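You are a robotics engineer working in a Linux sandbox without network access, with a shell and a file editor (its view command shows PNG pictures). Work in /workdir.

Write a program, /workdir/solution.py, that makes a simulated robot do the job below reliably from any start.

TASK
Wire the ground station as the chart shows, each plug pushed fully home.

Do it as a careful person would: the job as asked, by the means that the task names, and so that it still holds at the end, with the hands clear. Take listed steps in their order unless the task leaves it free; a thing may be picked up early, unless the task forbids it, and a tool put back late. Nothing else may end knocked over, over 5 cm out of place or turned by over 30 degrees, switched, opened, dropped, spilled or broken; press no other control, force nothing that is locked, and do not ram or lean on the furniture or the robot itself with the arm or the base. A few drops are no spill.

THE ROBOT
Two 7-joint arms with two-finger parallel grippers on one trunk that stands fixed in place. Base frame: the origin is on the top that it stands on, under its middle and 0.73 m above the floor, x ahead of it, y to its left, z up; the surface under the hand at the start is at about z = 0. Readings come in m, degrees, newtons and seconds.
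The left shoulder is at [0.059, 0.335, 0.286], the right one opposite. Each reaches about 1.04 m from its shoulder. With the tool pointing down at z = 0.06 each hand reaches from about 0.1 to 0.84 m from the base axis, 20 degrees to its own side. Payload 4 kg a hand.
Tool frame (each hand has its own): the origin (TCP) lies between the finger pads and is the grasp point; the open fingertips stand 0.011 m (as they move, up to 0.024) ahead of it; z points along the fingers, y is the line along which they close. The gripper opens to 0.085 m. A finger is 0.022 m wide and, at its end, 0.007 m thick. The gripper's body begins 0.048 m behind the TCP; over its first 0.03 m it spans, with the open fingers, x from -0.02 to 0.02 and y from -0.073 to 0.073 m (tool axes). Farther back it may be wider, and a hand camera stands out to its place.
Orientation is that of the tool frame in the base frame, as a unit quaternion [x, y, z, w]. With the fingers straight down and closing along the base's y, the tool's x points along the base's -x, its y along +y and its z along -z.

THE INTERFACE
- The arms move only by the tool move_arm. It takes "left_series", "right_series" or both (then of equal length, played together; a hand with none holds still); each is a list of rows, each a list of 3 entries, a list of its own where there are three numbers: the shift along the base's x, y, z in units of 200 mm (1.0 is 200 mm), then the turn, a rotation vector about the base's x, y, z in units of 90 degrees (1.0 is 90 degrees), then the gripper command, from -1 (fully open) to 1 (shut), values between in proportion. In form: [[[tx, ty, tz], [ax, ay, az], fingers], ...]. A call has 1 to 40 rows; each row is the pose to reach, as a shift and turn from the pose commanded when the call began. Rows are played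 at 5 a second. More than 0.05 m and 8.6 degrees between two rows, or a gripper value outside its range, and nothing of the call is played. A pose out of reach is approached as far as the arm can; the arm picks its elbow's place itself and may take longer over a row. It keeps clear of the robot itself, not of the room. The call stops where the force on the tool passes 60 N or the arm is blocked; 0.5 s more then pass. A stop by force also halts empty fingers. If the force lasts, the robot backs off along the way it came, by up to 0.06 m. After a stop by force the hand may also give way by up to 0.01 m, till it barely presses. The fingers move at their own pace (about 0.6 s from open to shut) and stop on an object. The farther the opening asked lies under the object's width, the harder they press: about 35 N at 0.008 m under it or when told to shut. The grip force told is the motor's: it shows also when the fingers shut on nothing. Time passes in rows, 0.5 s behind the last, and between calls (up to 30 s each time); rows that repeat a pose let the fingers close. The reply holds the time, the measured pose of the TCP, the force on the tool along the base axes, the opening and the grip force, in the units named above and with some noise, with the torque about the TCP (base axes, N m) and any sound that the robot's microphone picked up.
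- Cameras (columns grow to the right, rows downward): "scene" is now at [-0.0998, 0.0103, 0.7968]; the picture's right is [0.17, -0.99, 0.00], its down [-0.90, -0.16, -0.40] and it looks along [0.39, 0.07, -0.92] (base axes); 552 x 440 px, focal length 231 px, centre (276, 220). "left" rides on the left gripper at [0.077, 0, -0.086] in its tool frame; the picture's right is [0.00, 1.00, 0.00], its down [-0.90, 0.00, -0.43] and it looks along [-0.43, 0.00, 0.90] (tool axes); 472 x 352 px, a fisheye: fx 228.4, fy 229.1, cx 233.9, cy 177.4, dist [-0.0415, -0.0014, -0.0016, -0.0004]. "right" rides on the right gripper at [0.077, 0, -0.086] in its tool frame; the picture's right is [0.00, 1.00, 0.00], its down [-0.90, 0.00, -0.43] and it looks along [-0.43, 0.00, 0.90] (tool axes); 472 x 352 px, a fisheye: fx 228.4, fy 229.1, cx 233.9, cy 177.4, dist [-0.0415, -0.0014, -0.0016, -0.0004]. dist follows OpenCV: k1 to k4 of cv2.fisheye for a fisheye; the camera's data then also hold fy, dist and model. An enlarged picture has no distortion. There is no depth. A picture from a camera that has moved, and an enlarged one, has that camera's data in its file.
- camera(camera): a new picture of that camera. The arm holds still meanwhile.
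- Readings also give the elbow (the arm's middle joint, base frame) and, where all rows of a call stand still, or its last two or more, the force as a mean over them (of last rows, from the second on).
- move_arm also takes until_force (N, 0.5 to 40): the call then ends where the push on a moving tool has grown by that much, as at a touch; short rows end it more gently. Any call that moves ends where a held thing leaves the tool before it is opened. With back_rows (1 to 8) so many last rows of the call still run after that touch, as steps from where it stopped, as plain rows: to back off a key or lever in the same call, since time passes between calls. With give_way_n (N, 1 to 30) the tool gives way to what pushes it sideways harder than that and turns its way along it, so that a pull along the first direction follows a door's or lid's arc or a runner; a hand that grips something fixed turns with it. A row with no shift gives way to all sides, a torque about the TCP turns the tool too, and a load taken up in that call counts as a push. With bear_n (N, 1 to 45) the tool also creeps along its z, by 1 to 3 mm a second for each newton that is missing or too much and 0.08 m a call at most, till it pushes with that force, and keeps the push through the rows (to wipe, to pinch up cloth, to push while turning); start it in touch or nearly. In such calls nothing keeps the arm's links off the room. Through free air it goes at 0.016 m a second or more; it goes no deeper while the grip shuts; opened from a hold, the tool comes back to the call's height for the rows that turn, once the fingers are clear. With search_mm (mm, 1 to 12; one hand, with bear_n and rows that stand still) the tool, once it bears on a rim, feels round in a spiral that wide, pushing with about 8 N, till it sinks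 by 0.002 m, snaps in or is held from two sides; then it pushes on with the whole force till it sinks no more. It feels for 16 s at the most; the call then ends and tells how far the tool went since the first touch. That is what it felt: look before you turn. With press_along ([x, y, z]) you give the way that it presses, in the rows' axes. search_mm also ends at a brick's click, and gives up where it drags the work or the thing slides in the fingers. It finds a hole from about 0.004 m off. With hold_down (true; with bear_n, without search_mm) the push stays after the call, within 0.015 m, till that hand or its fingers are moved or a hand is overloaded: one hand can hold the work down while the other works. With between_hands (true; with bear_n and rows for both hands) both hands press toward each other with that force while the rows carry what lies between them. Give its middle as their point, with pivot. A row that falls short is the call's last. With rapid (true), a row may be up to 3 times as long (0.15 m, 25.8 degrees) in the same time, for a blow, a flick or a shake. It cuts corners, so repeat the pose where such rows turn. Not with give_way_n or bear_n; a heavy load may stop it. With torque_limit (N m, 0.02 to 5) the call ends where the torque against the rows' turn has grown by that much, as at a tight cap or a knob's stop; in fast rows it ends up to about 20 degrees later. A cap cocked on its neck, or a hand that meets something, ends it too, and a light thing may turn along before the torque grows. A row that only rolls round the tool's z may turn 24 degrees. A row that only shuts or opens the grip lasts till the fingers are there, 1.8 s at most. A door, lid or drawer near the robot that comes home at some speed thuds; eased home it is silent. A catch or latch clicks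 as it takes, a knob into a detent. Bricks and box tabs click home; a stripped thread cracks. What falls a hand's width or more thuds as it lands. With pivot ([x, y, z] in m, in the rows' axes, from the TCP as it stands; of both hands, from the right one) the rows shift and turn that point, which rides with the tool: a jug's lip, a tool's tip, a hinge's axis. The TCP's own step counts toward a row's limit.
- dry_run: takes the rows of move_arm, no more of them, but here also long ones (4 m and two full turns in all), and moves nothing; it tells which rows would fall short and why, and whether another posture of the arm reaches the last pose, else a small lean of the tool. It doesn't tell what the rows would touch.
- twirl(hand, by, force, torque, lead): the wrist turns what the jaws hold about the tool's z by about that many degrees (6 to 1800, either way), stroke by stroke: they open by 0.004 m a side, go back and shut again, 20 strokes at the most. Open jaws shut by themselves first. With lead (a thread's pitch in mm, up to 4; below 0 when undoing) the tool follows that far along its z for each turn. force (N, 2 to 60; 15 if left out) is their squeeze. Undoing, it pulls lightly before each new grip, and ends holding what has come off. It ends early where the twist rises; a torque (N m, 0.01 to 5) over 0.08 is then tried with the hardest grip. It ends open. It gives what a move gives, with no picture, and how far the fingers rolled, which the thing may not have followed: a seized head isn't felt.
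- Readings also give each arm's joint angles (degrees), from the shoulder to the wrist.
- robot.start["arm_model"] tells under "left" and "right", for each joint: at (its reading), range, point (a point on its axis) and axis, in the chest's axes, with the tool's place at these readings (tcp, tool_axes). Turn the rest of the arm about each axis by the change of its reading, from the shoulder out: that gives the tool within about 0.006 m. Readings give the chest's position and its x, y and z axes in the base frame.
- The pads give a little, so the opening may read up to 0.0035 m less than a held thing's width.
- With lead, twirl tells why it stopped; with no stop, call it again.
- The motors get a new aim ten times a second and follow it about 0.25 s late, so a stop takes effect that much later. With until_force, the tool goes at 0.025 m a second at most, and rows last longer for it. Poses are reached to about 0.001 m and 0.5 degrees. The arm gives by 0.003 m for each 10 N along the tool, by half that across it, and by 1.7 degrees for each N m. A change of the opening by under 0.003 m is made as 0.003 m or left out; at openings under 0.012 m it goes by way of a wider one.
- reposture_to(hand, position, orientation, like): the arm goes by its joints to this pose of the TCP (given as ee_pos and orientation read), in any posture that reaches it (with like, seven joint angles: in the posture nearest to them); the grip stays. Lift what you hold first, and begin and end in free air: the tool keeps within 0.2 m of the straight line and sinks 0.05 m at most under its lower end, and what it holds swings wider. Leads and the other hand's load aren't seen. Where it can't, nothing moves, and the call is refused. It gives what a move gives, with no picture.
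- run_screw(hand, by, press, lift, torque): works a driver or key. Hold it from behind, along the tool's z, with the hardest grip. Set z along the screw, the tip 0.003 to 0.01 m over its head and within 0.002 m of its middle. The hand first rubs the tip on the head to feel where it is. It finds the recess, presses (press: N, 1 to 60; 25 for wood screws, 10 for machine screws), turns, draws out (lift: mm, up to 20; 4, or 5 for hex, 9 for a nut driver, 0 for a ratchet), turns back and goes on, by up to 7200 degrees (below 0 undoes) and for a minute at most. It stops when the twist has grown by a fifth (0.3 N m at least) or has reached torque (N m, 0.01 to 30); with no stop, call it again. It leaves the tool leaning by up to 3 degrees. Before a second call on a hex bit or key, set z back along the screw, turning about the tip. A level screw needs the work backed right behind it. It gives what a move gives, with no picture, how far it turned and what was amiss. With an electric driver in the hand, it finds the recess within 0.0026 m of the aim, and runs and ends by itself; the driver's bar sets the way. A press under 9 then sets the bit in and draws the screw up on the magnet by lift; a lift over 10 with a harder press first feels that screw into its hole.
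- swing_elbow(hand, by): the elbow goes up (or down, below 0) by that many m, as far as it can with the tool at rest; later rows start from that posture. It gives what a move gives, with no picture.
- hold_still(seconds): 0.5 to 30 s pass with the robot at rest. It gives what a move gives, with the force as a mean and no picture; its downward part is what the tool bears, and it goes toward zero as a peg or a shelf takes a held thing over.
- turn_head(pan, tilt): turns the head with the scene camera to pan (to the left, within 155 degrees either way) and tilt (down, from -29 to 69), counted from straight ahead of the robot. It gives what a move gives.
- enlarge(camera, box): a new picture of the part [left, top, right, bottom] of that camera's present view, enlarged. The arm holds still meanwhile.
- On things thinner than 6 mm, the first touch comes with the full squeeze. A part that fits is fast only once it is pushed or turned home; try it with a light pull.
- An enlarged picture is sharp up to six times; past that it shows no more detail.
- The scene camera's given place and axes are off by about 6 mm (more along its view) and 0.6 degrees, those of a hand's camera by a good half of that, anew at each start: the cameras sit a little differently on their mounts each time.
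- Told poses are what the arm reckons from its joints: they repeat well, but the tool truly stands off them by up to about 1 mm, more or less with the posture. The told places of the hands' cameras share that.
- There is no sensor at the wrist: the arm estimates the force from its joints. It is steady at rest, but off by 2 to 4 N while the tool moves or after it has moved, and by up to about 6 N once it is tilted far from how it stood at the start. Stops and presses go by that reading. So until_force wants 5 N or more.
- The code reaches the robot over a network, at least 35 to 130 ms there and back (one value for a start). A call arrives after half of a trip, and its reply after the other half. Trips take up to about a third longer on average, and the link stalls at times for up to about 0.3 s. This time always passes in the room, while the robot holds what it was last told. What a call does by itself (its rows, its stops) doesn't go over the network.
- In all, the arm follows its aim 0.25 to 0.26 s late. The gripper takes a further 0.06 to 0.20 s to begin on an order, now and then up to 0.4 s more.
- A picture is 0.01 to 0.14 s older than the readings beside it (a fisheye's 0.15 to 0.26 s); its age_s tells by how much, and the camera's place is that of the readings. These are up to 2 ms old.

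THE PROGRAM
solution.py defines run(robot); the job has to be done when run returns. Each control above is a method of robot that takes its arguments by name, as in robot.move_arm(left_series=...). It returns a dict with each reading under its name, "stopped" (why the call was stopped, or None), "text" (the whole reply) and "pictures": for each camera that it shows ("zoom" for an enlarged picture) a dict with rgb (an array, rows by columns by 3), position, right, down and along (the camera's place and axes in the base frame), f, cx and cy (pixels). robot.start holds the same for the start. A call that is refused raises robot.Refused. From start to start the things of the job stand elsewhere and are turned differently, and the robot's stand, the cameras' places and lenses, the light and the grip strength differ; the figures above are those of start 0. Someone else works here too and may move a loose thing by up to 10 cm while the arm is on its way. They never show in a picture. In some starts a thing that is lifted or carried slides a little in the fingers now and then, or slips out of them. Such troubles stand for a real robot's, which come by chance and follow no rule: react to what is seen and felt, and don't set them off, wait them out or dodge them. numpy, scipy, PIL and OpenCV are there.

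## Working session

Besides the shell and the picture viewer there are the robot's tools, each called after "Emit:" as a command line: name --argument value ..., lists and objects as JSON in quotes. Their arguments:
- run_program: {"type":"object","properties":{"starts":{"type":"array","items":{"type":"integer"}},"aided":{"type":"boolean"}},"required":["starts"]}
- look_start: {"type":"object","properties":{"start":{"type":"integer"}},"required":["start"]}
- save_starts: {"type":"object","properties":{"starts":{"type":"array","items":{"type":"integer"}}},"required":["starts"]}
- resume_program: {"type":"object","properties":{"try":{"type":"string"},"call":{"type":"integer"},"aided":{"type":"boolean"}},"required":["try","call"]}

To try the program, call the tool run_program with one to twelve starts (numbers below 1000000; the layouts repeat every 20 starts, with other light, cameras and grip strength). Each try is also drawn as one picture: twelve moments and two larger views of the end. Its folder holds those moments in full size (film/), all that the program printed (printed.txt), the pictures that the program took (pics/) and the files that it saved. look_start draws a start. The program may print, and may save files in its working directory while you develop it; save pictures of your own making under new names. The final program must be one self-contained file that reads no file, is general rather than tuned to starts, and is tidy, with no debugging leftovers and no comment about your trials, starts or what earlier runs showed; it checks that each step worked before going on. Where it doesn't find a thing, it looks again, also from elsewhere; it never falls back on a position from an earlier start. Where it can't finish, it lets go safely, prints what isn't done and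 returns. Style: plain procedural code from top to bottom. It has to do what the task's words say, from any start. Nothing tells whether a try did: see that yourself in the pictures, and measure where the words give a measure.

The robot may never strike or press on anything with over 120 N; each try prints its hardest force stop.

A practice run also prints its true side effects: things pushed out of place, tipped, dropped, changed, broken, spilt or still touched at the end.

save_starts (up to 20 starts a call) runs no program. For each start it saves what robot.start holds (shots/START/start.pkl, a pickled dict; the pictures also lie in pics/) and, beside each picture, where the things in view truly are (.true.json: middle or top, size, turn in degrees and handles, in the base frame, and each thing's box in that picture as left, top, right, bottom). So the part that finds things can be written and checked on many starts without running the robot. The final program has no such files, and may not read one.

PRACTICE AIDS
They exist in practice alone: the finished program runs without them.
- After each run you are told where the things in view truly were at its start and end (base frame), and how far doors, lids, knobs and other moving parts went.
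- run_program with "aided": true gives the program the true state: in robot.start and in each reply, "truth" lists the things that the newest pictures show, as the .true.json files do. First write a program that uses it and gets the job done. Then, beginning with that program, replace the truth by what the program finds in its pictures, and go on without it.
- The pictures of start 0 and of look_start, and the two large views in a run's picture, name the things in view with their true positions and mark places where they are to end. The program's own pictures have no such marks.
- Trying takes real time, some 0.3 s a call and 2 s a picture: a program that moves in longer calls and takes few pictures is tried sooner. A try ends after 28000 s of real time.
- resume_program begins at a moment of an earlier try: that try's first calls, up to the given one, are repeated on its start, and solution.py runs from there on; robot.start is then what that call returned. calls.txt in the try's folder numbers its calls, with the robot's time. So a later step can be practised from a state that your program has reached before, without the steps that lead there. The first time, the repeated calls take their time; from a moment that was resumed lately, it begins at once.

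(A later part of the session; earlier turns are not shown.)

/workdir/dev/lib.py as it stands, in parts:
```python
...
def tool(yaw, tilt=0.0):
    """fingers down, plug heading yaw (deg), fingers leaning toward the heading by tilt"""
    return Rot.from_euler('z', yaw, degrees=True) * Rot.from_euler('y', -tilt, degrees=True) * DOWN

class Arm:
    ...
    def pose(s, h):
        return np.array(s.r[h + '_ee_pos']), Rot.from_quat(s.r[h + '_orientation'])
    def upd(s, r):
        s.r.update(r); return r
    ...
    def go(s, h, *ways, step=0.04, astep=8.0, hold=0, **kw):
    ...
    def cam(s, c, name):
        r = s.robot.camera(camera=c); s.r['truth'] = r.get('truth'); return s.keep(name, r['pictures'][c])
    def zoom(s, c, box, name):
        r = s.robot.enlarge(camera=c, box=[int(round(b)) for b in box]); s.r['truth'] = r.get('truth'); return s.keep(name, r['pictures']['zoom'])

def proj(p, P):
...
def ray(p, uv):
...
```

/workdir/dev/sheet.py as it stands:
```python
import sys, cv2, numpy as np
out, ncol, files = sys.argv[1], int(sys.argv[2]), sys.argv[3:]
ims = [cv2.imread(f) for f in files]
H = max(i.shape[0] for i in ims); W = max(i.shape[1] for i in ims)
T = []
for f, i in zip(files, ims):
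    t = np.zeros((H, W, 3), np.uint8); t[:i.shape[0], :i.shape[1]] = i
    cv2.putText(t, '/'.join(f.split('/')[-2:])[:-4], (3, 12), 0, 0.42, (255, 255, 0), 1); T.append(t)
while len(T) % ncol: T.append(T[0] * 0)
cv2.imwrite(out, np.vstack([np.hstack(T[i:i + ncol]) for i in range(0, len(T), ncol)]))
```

View /workdir/tmp/a.png

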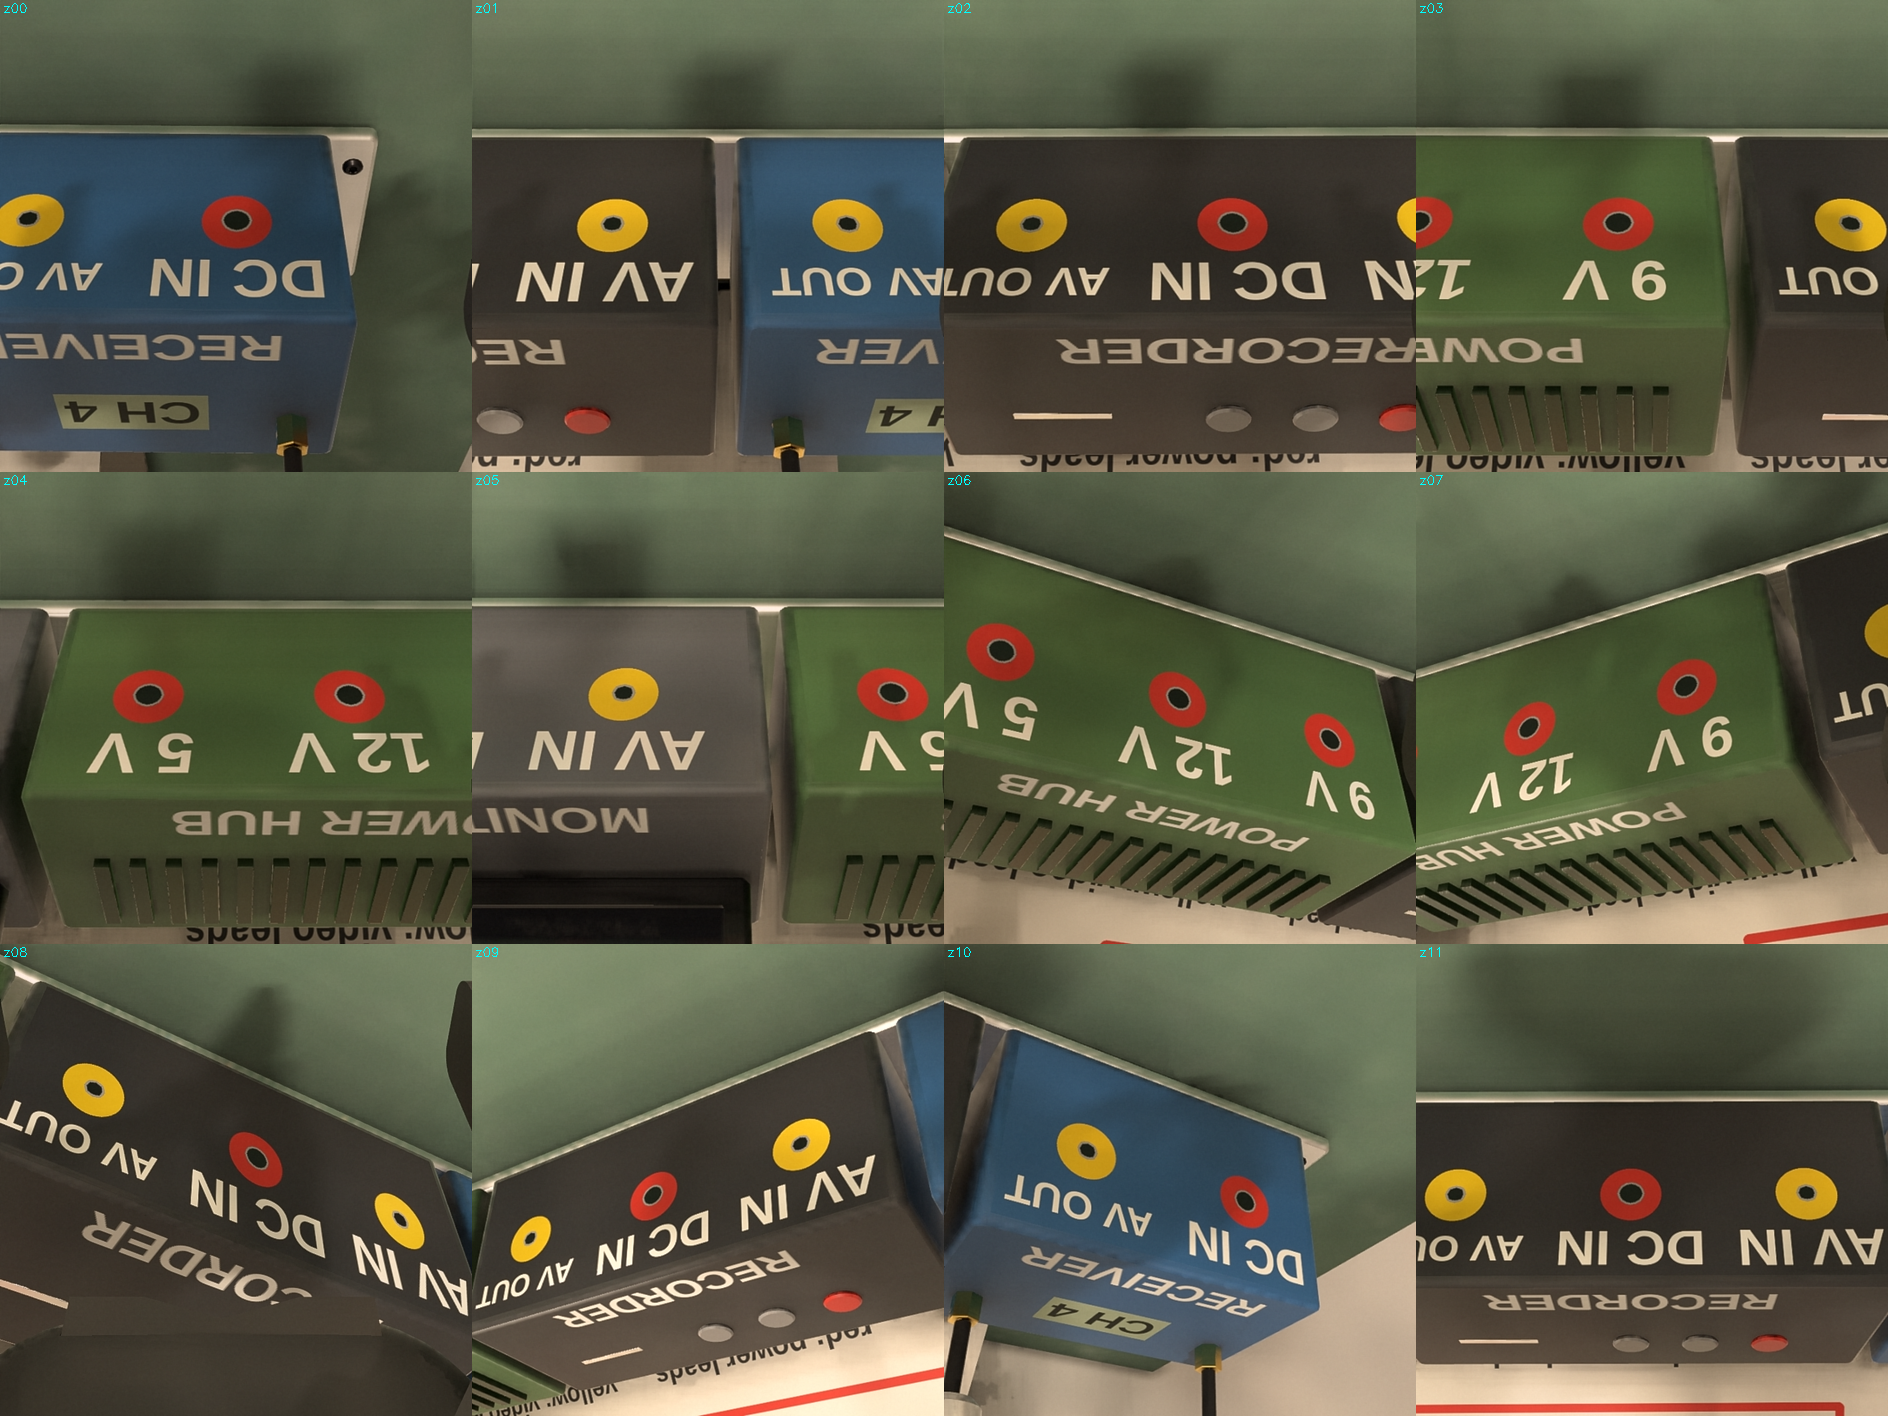

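View /workdir/tmp/b.png

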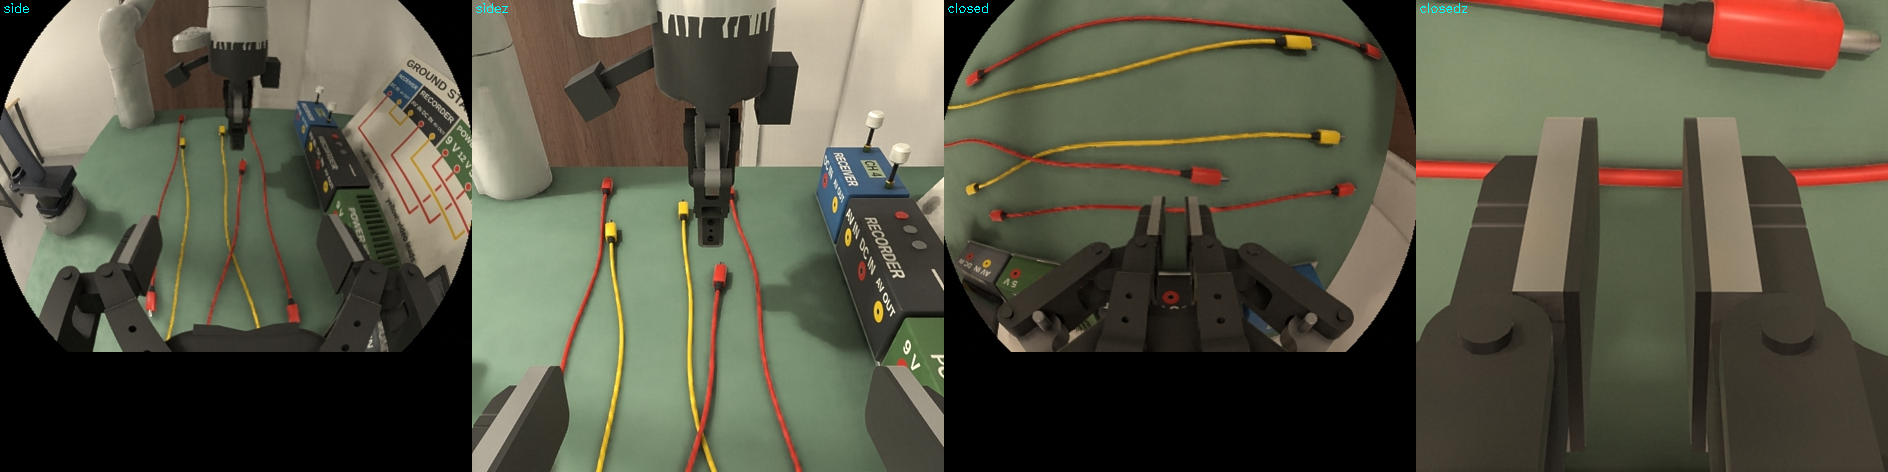

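```bash
cd /workdir; cat > tmp/ba.py <<'EOF'
import sys; sys.path.insert(0,'/workdir/dev')
from lib import *
from scipy.optimize import least_squares
np.set_printoptions(precision=4,suppress=True,linewidth=150)
obs=[]
for k in range(12):
    p=pickle.load(open(f'runs/005_start0/z{k:02d}.pkl','rb'))
    if k==0: print({a:b for a,b in p.items() if a!='rgb'})
    im=p['rgb'].astype(float); R,G,B=im[...,0],im[...,1],im[...,2]
    m=((R-B)>0.55*R)&(R>90)
    cs,h=cv2.findContours(m.astype(np.uint8),cv2.RETR_CCOMP,cv2.CHAIN_APPROX_NONE)
    for c,hh in zip(cs,h[0]):
        if hh[3]<0 and hh[2]>=0 and cv2.contourArea(c)>800:
            x,y,w,h_=cv2.boundingRect(c)
            if x<1 or x+w>470 or w>100 or y+h_>400: continue
            c=c[:,0].astype(float)
            d=ray(p,c); t=(0.485-p['position'][0])/d[:,0]; Q=p['position']+d*t[:,None]
            (cy,cz),(a,b),_=cv2.fitEllipse((Q[:,1:]*1000).astype(np.float32))
            uv=proj(p,[0.485,cy/1000,cz/1000])
            obs.append((k,p,uv,cy/1000,cz/1000,a,b))
            print(k,uv,round(cy,1),round(cz,1),round(a,1),round(b,1))
ys=[]
for o in sorted(obs,key=lambda o:-o[3]):
    if not ys or ys[-1]-o[3]>0.025: ys.append(o[3])
ys=np.array(ys); print(ys)
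def res(x):
    r=[]
    for k,p,uv,cy,cz,a,b in obs:
        i=np.argmin(abs(ys-cy)); q=dict(p); T=Rot.from_quat(p['left_quat'])
        dR=T*Rot.from_rotvec(x[3:6])*T.inv()
        q['position']=p['position']+T.apply(x[:3])
        for n in ('right','down','along'): q[n]=dR.apply(p[n])
        P=x[6+3*i:9+3*i]
        r+=list((proj(q,P)-uv)/p['f']*np.linalg.norm(P-p['position'])*1000)
    return np.array(r+list(x[:3]/0.003*0.3)+list(x[3:6]/0.006*0.3))
x0=np.r_[np.zeros(6),np.array([[0.485,y,0.03] for y in ys]).ravel()]
s=least_squares(res,x0,x_scale=0.001)
print(s.x[:3]*1000,np.degrees(s.x[3:6])); print(s.x[6:].reshape(-1,3)); print(np.diff(s.x[7::3])); print(s.fun.round(2))
EOF
python3 tmp/ba.py
```

```text
{'position': array([0.3347, 0.2597, 0.1636]), 'right': array([-0.0022,  1.    , -0.0057]), 'down': array([0.763 , 0.0055, 0.6464]), 'along': array([ 0.6464, -0.0029, -0.763 ]), 'f': 716.9, 'cx': 231.7, 'cy': 125.9, 'age_s': 0.189, 'left_pos': [0.4305, 0.2597, 0.1003], 'left_quat': [-0.001, 0.992, -0.003, 0.129], 'left_w': 0.0852, 'right_pos': [0.4002, -0.4499, 0.2998], 'right_quat': [0.0, 1.0, 0.0, 0.001], 'right_w': 0.0852, 'truth': None}
0 [236.4304 220.6578] 260.6 27.3 19.1 19.2
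1 [375.0515 224.2374] 208.9 27.8 19.0 19.1
1 [140.0971 224.0279] 143.2 27.7 19.6 19.7
2 [ 87.3984 223.9331] 38.9 27.5 19.5 19.6
2 [288.0437 222.9648] 95.1 27.5 19.5 19.6
3 [201.8513 222.6521] -19.3 27.4 19.9 19.9
4 [348.7564 223.2962] -68.4 28.4 19.7 19.8
4 [147.8529 223.1632] -124.6 28.4 19.7 19.8
5 [419.8665 221.1479] -118.7 28.0 19.8 19.9
5 [151.143  220.8562] -194.3 28.1 19.8 20.0
6 [385.3912 267.2812] -10.0 30.1 19.5 19.7
6 [233.5201 226.3803] -65.4 30.1 19.5 19.6
6 [ 56.6746 178.8004] -120.9 30.1 19.5 19.6
7 [113.0446 255.5627] -79.3 29.1 19.7 19.9
7 [269.8587 213.8729] -23.2 29.2 19.7 19.9
8 [399.1203 275.68  ] 156.6 25.8 19.8 20.0
8 [255.5784 214.17  ] 100.2 25.7 19.5 19.6
8 [ 93.6755 144.7133] 43.8 25.6 19.8 19.8
9 [ 58.2208 294.2338] 29.2 27.8 19.6 19.9
9 [180.6588 251.2395] 85.0 27.8 19.5 19.8
9 [328.3422 199.6575] 140.9 28.0 19.6 19.7
10 [300.2805 256.9941] 268.3 30.8 18.5 18.7
10 [142.504  206.4337] 211.1 30.7 18.7 18.8
11 [ 39.2004 250.0864] 38.6 31.7 19.1 19.1
11 [389.9678 248.9646] 148.4 31.7 19.1 19.3
11 [214.3205 249.6316] 93.5 31.7 19.0 19.0
[ 0.2683  0.2111  0.1566  0.1002  0.0438 -0.01   -0.0654 -0.1187 -0.1943]
[-0.5951  0.8292 -3.2585] [ 0.0205 -0.1277 -0.3075]
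[[  0.4735   0.2618   0.0415]
 [  0.4702   0.2064   0.0444]
 [  0.4735   0.1467   0.0415]
 [  0.4735   0.095    0.0416]
 [  0.4737   0.0431   0.0417]
 [  0.4735  -0.0172   0.0415]
 [  0.4738  -0.0693   0.0417]
 [  0.4733  -0.1213   0.0422]
 [ 17.4849  -2.9237 -15.0949]]
[-0.0554 -0.0597 -0.0518 -0.0519 -0.0603 -0.0521 -0.052  -2.8024]
[-0.03  0.15  0.06 -0.08  0.29 -0.24 -0.36  0.14 -0.34  0.2   0.05 -0.05  0.13 -0.24  0.09 -0.42  0.02  0.24  0.   -0.   -0.05  0.12 -0.19  0.2
 -0.15  0.13 -0.01 -0.   -0.05 -0.08  0.07 -0.01  0.28 -0.    0.24  0.11  0.16 -0.05  0.17 -0.01 -0.03  0.19  0.07 -0.13 -0.09  0.06 -0.05 -0.16
 -0.25  0.09 -0.06 -0.15 -0.06  0.08 -0.33  0.02 -0.11 -0.27]
```

```bash
cd /workdir; cat > solution.py <<'EOF'
import sys; sys.path.insert(0, '/workdir/dev')
from lib import *
def G(w): return 1 - 2 * w / 0.085
def run(robot):
    a = Arm(robot)
    a.go('right', ([0.4, -0.45, 0.3], tool(0)))
    a.go('left', ([0.42, 0.25, 0.2], tool(90), G(0.012)), ([0.42, 0.25, 0.04], tool(90)))
    a.go('left', ([0.42, 0.25, 0.015], tool(90)), until_force=6, step=0.002)
    r = robot.hold_still(seconds=1); a.upd(r); print(r['left_ee_pos'], r['left_contact_force'])
    a.go('left', ([0.42, 0.25, 0.06], tool(90)))
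    c = np.array([0.357, 0.298]); h = 97.8; d = np.array([np.cos(np.radians(h)), np.sin(np.radians(h))])
    g = c - 0.003 * d
    a.go('left', ([*g, 0.06], tool(h), G(0.03)), ([*g, 0.0255], tool(h)), hold=2)
    box = [194, 170, 274, 250]
    a.zoom('left', box, 'g0')
    a.go('left', ([*g, 0.0255], tool(h), 1), hold=3)
    a.zoom('left', box, 'g1')
    a.go('left', ([*g, 0.09], tool(h)), ([0.42, 0.2618, 0.09], tool(1)), ([0.43, 0.2618, 0.0415 + 0.0195], tool(1)), hold=1)
    a.zoom('left', box, 'g2'); a.cam('left', 'f2')
    print(a.r['truth'])
    a.go('left', ([0.4735 - 0.016 - 0.009 - 0.004, 0.2618, 0.0415 + 0.0195], tool(1)), hold=1)
    a.zoom('left', box, 'g3')
    for i in range(9):
        p, R = a.pose('left')
        a.go('left', (p + [0.002, 0, 0], R), hold=3)
    a.zoom('left', box, 'g4')
    print(a.r['truth'])
    p, R = a.pose('left')
    a.go('left', (p, R, G(0.028)), hold=3)
    a.zoom('left', box, 'g5')
    a.go('left', (p + [0, 0, 0.05], R))
    a.zoom('left', [174, 130, 294, 250], 'g6')
    a.go('left', (p + [0, 0, 0.15], R), ([0.3, 0.5, 0.25], R))
    p = a.cam('scene', 's1')
    u, v = proj(p, [0.4, 0.1, 0.0]); a.zoom('scene', [u-80, v-64, u+80, v+64], 's1z')
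    print(a.r['truth'])
EOF
```

```text
(no output)
```

Emit:
run_program --starts '[0]' --aided true

```text
start 0: the program ran to its end; ended at 38 s after 31 calls; force stops 0; side effects: none; picture: runs/006_start0/film.png
truly, at the start (base frame, m): power lead middle [0.204, 0.091, 0.003]; power plug middle [0.19, 0.311, 0.006], turned -36.0 degrees; power plug middle [0.218, -0.13, 0.006], turned -29.0 degrees; video lead middle [0.243, -0.014, 0.003]; video plug middle [0.212, 0.207, 0.006], turned 70.0 degrees; video plug middle [0.234, -0.236, 0.006], turned 14.0 degrees; power lead middle [0.312, -0.092, 0.004]; power plug middle [0.341, 0.127, 0.006], turned 29.0 degrees; power plug middle [0.285, -0.311, 0.006], turned -130.0 degrees; video lead middle [0.32, 0.031, 0.003]; video plug middle [0.297, 0.253, 0.006], turned -71.0 degrees; video plug middle [0.362, -0.188, 0.006], turned -39.0 degrees; power lead middle [0.379, 0.077, 0.003]; power plug middle [0.357, 0.298, 0.006], turned -63.0 degrees; power plug middle [0.401, -0.143, 0.006], turned -45.0 degrees; wiring chart middle [0.643, 0.008, 0.133], turned -89.0 degrees
truly, at the end (base frame, m): power lead middle [0.204, 0.091, 0.003]; power plug middle [0.19, 0.311, 0.006], turned -36.0 degrees; power plug middle [0.218, -0.13, 0.006], turned -29.0 degrees; video lead middle [0.243, -0.014, 0.003]; video plug middle [0.212, 0.207, 0.006], turned 70.0 degrees; video plug middle [0.234, -0.236, 0.006], turned 14.0 degrees; power lead middle [0.312, -0.092, 0.004]; power plug middle [0.341, 0.127, 0.006], turned 68.0 degrees; power plug middle [0.285, -0.311, 0.006], turned -130.0 degrees; video lead middle [0.32, 0.031, 0.003]; video plug middle [0.297, 0.253, 0.006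], turned -71.0 degrees; video plug middle [0.362, -0.188, 0.006], turned -39.0 degrees; power lead middle [0.376, 0.099, 0.012]; power plug middle [0.46, 0.262, 0.042], turned -134.0 degrees; power plug middle [0.397, -0.115, 0.006], turned 174.0 degrees; scrap tray middle [0.388, -0.46, 0.012], turned -90.0 degrees
 113.8, 40.1, 81.0, 162.3] None real 1.7
[{'name': 'power lead', 'centre': [0.204, 0.091, 0.003], 'corners': [[0.191, 0.29, 0.006], [0.217, -0.109, 0.006], [0.217, -0.109, 0.006], [0.191, 0.29, 0.006]], 'top_z': 0.006}, {'name': 'power plug', 'centre': [0.19, 0.311, 0.006], 'size': [0.012, 0.012, 0.045], 'yaw': -36.0, 'tilt': 90, 'foot_top_z': [0.0, 0.012]}, {'name': 'power plug', 'centre': [0.218, -0.13, 0.006], 'size': [0.012, 0.012, 0.045], 'yaw': -29.0, 'tilt': 90, 'foot_top_z': [0.0, 0.012]}, {'name': 'video lead', 'centre': [0.243, -0.014, 0.003], 'corners': [[0.217, 0.184, 0.006], [0.239, -0.213, 0.006], [0.239, -0.213, 0.006], [0.217, 0.184, 0.006]], 'top_z': 0.006}, {'name': 'video plug', 'centre': [0.212, 0.207, 0.006], 'size': [0.012, 0.012, 0.049], 'yaw': 70.0, 'tilt': 90, 'foot_top_z': [0.0, 0.012]}, {'name': 'video plug', 'centre': [0.234, -0.236, 0.006], 'size': [0.012, 0.012, 0.049], 'yaw': 14.0, 'tilt': 90, 'foot_top_z': [0.0, 0.012]}, {'name': 'power lead', 'centre': [0.312, -0.092, 0.004], 'corners': [[0.288, -0.29, 0.006], [0.288, -0.29, 0.006], [0.339, 0.106, 0.006], [0.339, 0.106, 0.006]], 'top_z': 0.006}, {'name': 'power plug', 'centre': [0.341, 0.127, 0.006], 'size': [0.012, 0.012, 0.045], 'yaw': 68.0, 'tilt': 90, 'foot_top_z': [0.0, 0.012]}, {'name': 'power plug', 'centre': [0.285, -0.311, 0.006], 'size': [0.012, 0.012, 0.045], 'yaw': -130.0, 'tilt': 90, 'foot_top_z': [0.0, 0.012]}, {'name': 'video lead', 'centre': [0.32, 0.031, 0.003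], 'corners': [[0.299, 0.229, 0.006], [0.358, -0.165, 0.006], [0.358, -0.165, 0.006], [0.299, 0.229, 0.006]], 'top_z': 0.006}, {'name': 'video plug', 'centre': [0.297, 0.253, 0.006], 'size': [0.012, 0.012, 0.049], 'yaw': -71.0, 'tilt': 90, 'foot_top_z': [0.0, 0.012]}, {'name': 'video plug', 'centre': [0.362, -0.188, 0.006], 'size': [0.012, 0.012, 0.049], 'yaw': -39.0, 'tilt': 90, 'foot_top_z': [0.0, 0.012]}, {'name': 'power lead', 'centre': [0.376, 0.099, 0.012], 'corners': [[0.392, -0.094, 0.006], [0.392, -0.094, 0.006], [0.439, 0.262, 0.042], [0.401, 0.249, 0.035]], 'top_z': 0.042}, {'name': 'power plug', 'centre': [0.46, 0.262, 0.042], 'size': [0.012, 0.012, 0.045], 'yaw': -134.0, 'tilt': 90, 'foot_top_z': [0.036, 0.048]}, {'name': 'power plug', 'centre': [0.397, -0.115, 0.006], 'size': [0.012, 0.012, 0.045], 'yaw': 174.0, 'tilt': 90, 'foot_top_z': [0.0, 0.012]}, {'name': 'scrap tray', 'centre': [0.388, -0.46, 0.012], 'size': [0.11, 0.1, 0.024], 'yaw': -90.0, 'tilt': 0, 'foot_top_z': [0.0, 0.024]}]
```

```bash
cd /workdir; cd runs/006_start0; grep -v "^\[{" printed.txt; python3 ../../dev/sheet.py ../../tmp/a.png 3 g?.png f2.png s1z.png
```

```text
go right 6 rows t 1.8 [0.3998, -0.4505, 0.2995] [0.0, 1.0, 0.003, 0.002] F [0.7, -0.4, -1.0] w 0.0852 0.0 J [-76.2, 34.3, -90.8, 97.5, 34.3, 84.0, 161.3] None real 1.3
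go left 16 rows t 5.7 [0.4195, 0.25, 0.04] [0.708, -0.706, 0.001, 0.0] F [0.9, 0.8, -2.3] w 0.0116 0.0 J [-2.0, 36.1, -19.7, 120.4, 25.5, 27.4, 52.8] None real 3.6
go left 13 rows t 8.2 [0.4204, 0.2499, 0.0244] [0.707, -0.707, 0.001, 0.0] F [1.0, -0.7, 2.4] w 0.0116 0.0 J [-0.6, 38.1, -17.9, 120.8, 26.9, 24.7, 51.7] stopped in row 10 (left hand): the force on the tool changed by as much as was asked; the commanded pose now lies on the row's line, as far along as the tool got real 2.1
     ["stopped in row 10 (left hand): the force on the tool changed by as much as was asked; the commanded pose now lies on the row's line, as far along as the tool got"]
[0.4204, 0.25, 0.0244] [0.9, -0.5, 2.1]
go left 1 rows t 10.7 [0.4195, 0.2495, 0.06] [-0.707, 0.707, 0.004, 0.001] F [1.5, 0.0, -1.4] w 0.0116 0.0 J [-3.2, 33.6, -21.9, 119.4, 23.9, 31.5, 54.0] None real 0.5
go left 5 rows t 12.3 [0.3577, 0.2954, 0.0255] [0.754, -0.657, 0.002, 0.001] F [-0.3, -0.2, -0.4] w 0.0296 0.1 J [-3.6, 33.5, -13.0, 133.7, 28.0, 15.0, 47.7] None real 1.0
go left 4 rows t 13.8 [0.3576, 0.2954, 0.0253] [0.754, -0.657, 0.002, 0.001] F [-0.1, -0.2, -0.8] w 0.0121 34.5 J [-3.6, 33.5, -13.0, 133.7, 28.0, 15.0, 47.7] None real 1.3
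go left 17 rows t 17.9 [0.4293, 0.261, 0.0611] [-0.006, 1.0, 0.003, 0.003] F [0.2, 0.8, 0.9] w 0.0121 34.9 J [-20.8, 41.1, -45.8, 117.9, 46.9, 40.8, 123.4] None real 6.2
go left 2 rows t 19.1 [0.4453, 0.2622, 0.0605] [-0.01, 1.0, -0.003, 0.0] F [0.7, -0.9, -0.4] w 0.0121 34.8 J [-21.6, 42.8, -46.2, 114.8, 46.0, 42.5, 125.6] None real 1.5
go left 4 rows t 20.6 [0.447, 0.2626, 0.0605] [-0.01, 1.0, -0.003, 0.0] F [1.4, -0.8, 0.5] w 0.0121 35.0 J [-21.6, 42.9, -46.2, 114.5, 46.0, 42.7, 125.8] None real 1.4
go left 4 rows t 22.0 [0.4486, 0.2616, 0.0612] [-0.01, 1.0, -0.003, 0.0] F [-1.4, -0.6, 2.0] w 0.0121 35.0 J [-21.5, 43.0, -46.3, 114.1, 45.8, 43.0, 126.0] None real 1.9
go left 4 rows t 23.4 [0.4498, 0.2618, 0.0615] [-0.01, 1.0, -0.003, -0.001] F [-2.0, -1.2, 1.2] w 0.0121 34.7 J [-21.6, 43.1, -46.4, 113.8, 45.7, 43.2, 126.2] None real 1.6
go left 4 rows t 24.8 [0.4506, 0.2619, 0.0613] [-0.01, 1.0, -0.003, -0.002] F [-3.5, -0.6, 1.4] w 0.0121 34.9 J [-21.6, 43.3, -46.5, 113.5, 45.5, 43.5, 126.5] None real 1.8
go left 4 rows t 26.1 [0.451, 0.2619, 0.0614] [-0.009, 1.0, -0.003, -0.003] F [-5.7, -1.4, 2.4] w 0.0121 34.9 J [-21.7, 43.5, -46.6, 113.2, 45.4, 43.9, 126.8] None real 1.5
go left 4 rows t 27.5 [0.4526, 0.2618, 0.0615] [-0.009, 1.0, -0.002, -0.004] F [-7.7, -0.3, 3.4] w 0.0121 34.9 J [-21.5, 43.6, -46.6, 112.8, 45.2, 44.2, 126.9] None real 1.5
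go left 4 rows t 28.9 [0.4533, 0.2618, 0.0618] [-0.01, 1.0, -0.002, -0.006] F [-10.5, 0.1, 4.2] w 0.0121 34.7 J [-21.5, 43.8, -46.6, 112.6, 45.1, 44.5, 127.1] None real 1.6
go left 4 rows t 30.3 [0.4577, 0.2618, 0.0615] [-0.01, 1.0, -0.003, -0.004] F [-7.6, 0.4, 0.5] w 0.0121 35.3 J [-21.5, 44.0, -46.6, 111.9, 45.2, 44.7, 127.4] None real 2.0
     ['heard: snap']
go left 4 rows t 31.7 [0.4578, 0.2618, 0.0615] [-0.009, 1.0, -0.002, -0.005] F [-10.1, 1.3, 1.8] w 0.0121 34.7 J [-21.5, 44.1, -46.6, 111.8, 45.1, 44.9, 127.4] None real 1.4
go left 4 rows t 33.8 [0.4577, 0.2618, 0.0615] [-0.01, 1.0, -0.002, -0.005] F [-0.1, 1.5, -1.6] w 0.0281 0.1 J [-21.5, 44.1, -46.6, 111.8, 45.1, 44.9, 127.4] None real 1.4
go left 2 rows t 34.9 [0.4628, 0.2624, 0.1118] [-0.01, 1.0, -0.001, 0.0] F [-0.1, 1.1, -0.8] w 0.0281 0.0 J [-24.9, 39.5, -51.8, 108.8, 39.6, 51.5, 132.1] None real 0.6
go left 11 rows t 37.8 [0.2997, 0.4998, 0.2497] [-0.006, 1.0, -0.005, -0.003] F [-0.6, -0.2, -1.9] w 0.0281 0.0 J [-98.6, 41.5, -103.6, 113.8, 40.1, 81.0, 162.3] None real 1.7
```

View /workdir/tmp/a.png

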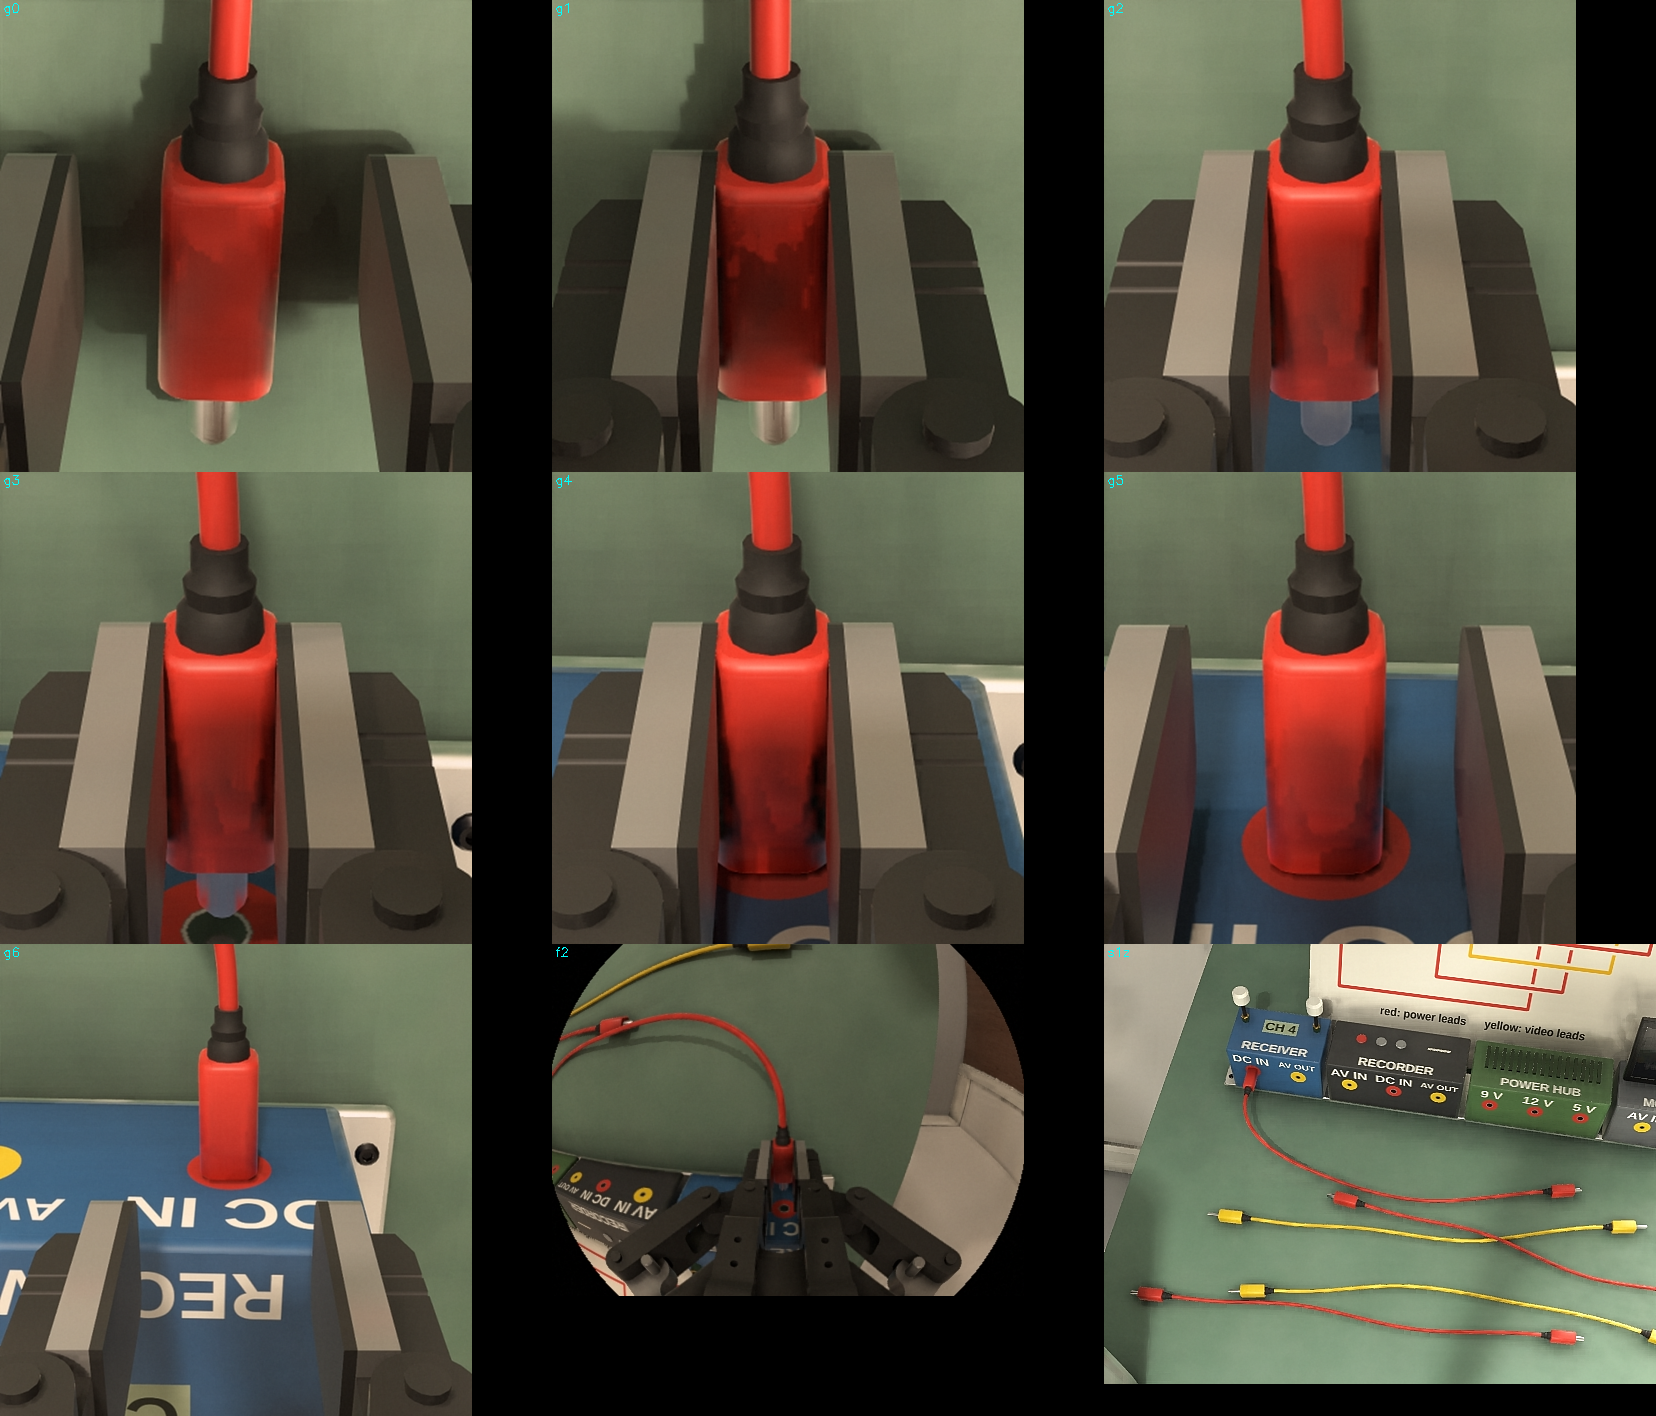

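```bash
cd /workdir; cat > solution.py <<'EOF'
import sys; sys.path.insert(0, '/workdir/dev')
from lib import *
def G(w): return 1 - 2 * w / 0.085
def tiles(a, p, pts, mmpp, name):
    pts = np.array(pts); uv = proj(p, pts)
    lo = np.maximum(uv.min(0), 0); hi = np.minimum(uv.max(0), [551, 439])
    dist = (pts.mean(0) - p['position']) @ p['along']
    zoom = min(6, dist / (mmpp * 1e-3) / p['f'])
    size = np.array([552, 440]) / zoom
    n = np.maximum(1, np.ceil((hi - lo) / size - 0.15)).astype(int)
    size = np.array([552, 440]) * ((hi - lo) / n / [552, 440]).max() + 2
    k = 0
    for i in range(n[0]):
        for j in range(n[1]):
            c = lo + (hi - lo) * (np.array([i, j]) + 0.5) / n
            c = np.clip(c, size / 2, [552, 440] - size / 2)
            a.zoom('scene', [*(c - size / 2), *(c + size / 2)], f'{name}{k}'); k += 1
def run(robot):
    a = Arm(robot)
    T = robot.start['truth']
    pl = np.array([t['centre'] for t in T if 'plug' in t['name']])
    ch = [t for t in T if 'chart' in t['name']]
    yaw = ch[0]['yaw'] + 90 if ch else 0
    turned = yaw < -20
    a.upd(robot.turn_head(pan=10, tilt=60))
    p = a.cam('scene', 'first')
    tiles(a, p, [[0.22, -0.4, 0.04], [0.22, 0.5, 0.04], [0.8, 0.5, 0.04], [0.8, -0.4, 0.04]], 1.2, 'find')
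    pl_, Rl = a.pose('left'); pr_, Rr = a.pose('right')
    a.go('left', ([0.30, 0.55, 0.26], tool(40), G(0.012)))
    if turned: a.go('right', ([0.22, -0.17, 0.28], tool(-20), G(0.012)))
    else: a.go('right', ([0.30, -0.52, 0.26], tool(-40), G(0.012)))
    print(a.r['left_elbow'], a.r['right_elbow'])
    a.zoom('left', [194, 170, 274, 250], 'fl'); a.zoom('right', [194, 170, 274, 250], 'fr')
    c = pl.mean(0)
    a.upd(robot.turn_head(pan=float(np.degrees(np.arctan2(c[1], c[0] + 0.1))), tilt=60))
    p = a.cam('scene', 'full')
    u = np.array([np.cos(np.radians(yaw)), np.sin(np.radians(yaw)), 0]); v = np.array([-u[1], u[0], 0])
    cc = np.array(ch[0]['centre']) if ch else np.array([0.645, 0, 0.133])
    tiles(a, p, [cc + u * du + v * dv + [0, 0, dz] for dv in (-0.24, 0.24) for du, dz in ((-0.09, -0.13), (0.09, 0.14))], 1.2, 'chart')
    o = cc - 0.17 * u; o[2] = 0
    tiles(a, p, [o + u * du + v * dv for dv in (-0.42, 0.42) for du in (-0.36, 0.05)], 0.85, 'table')
EOF
```

```text
(no output)
```

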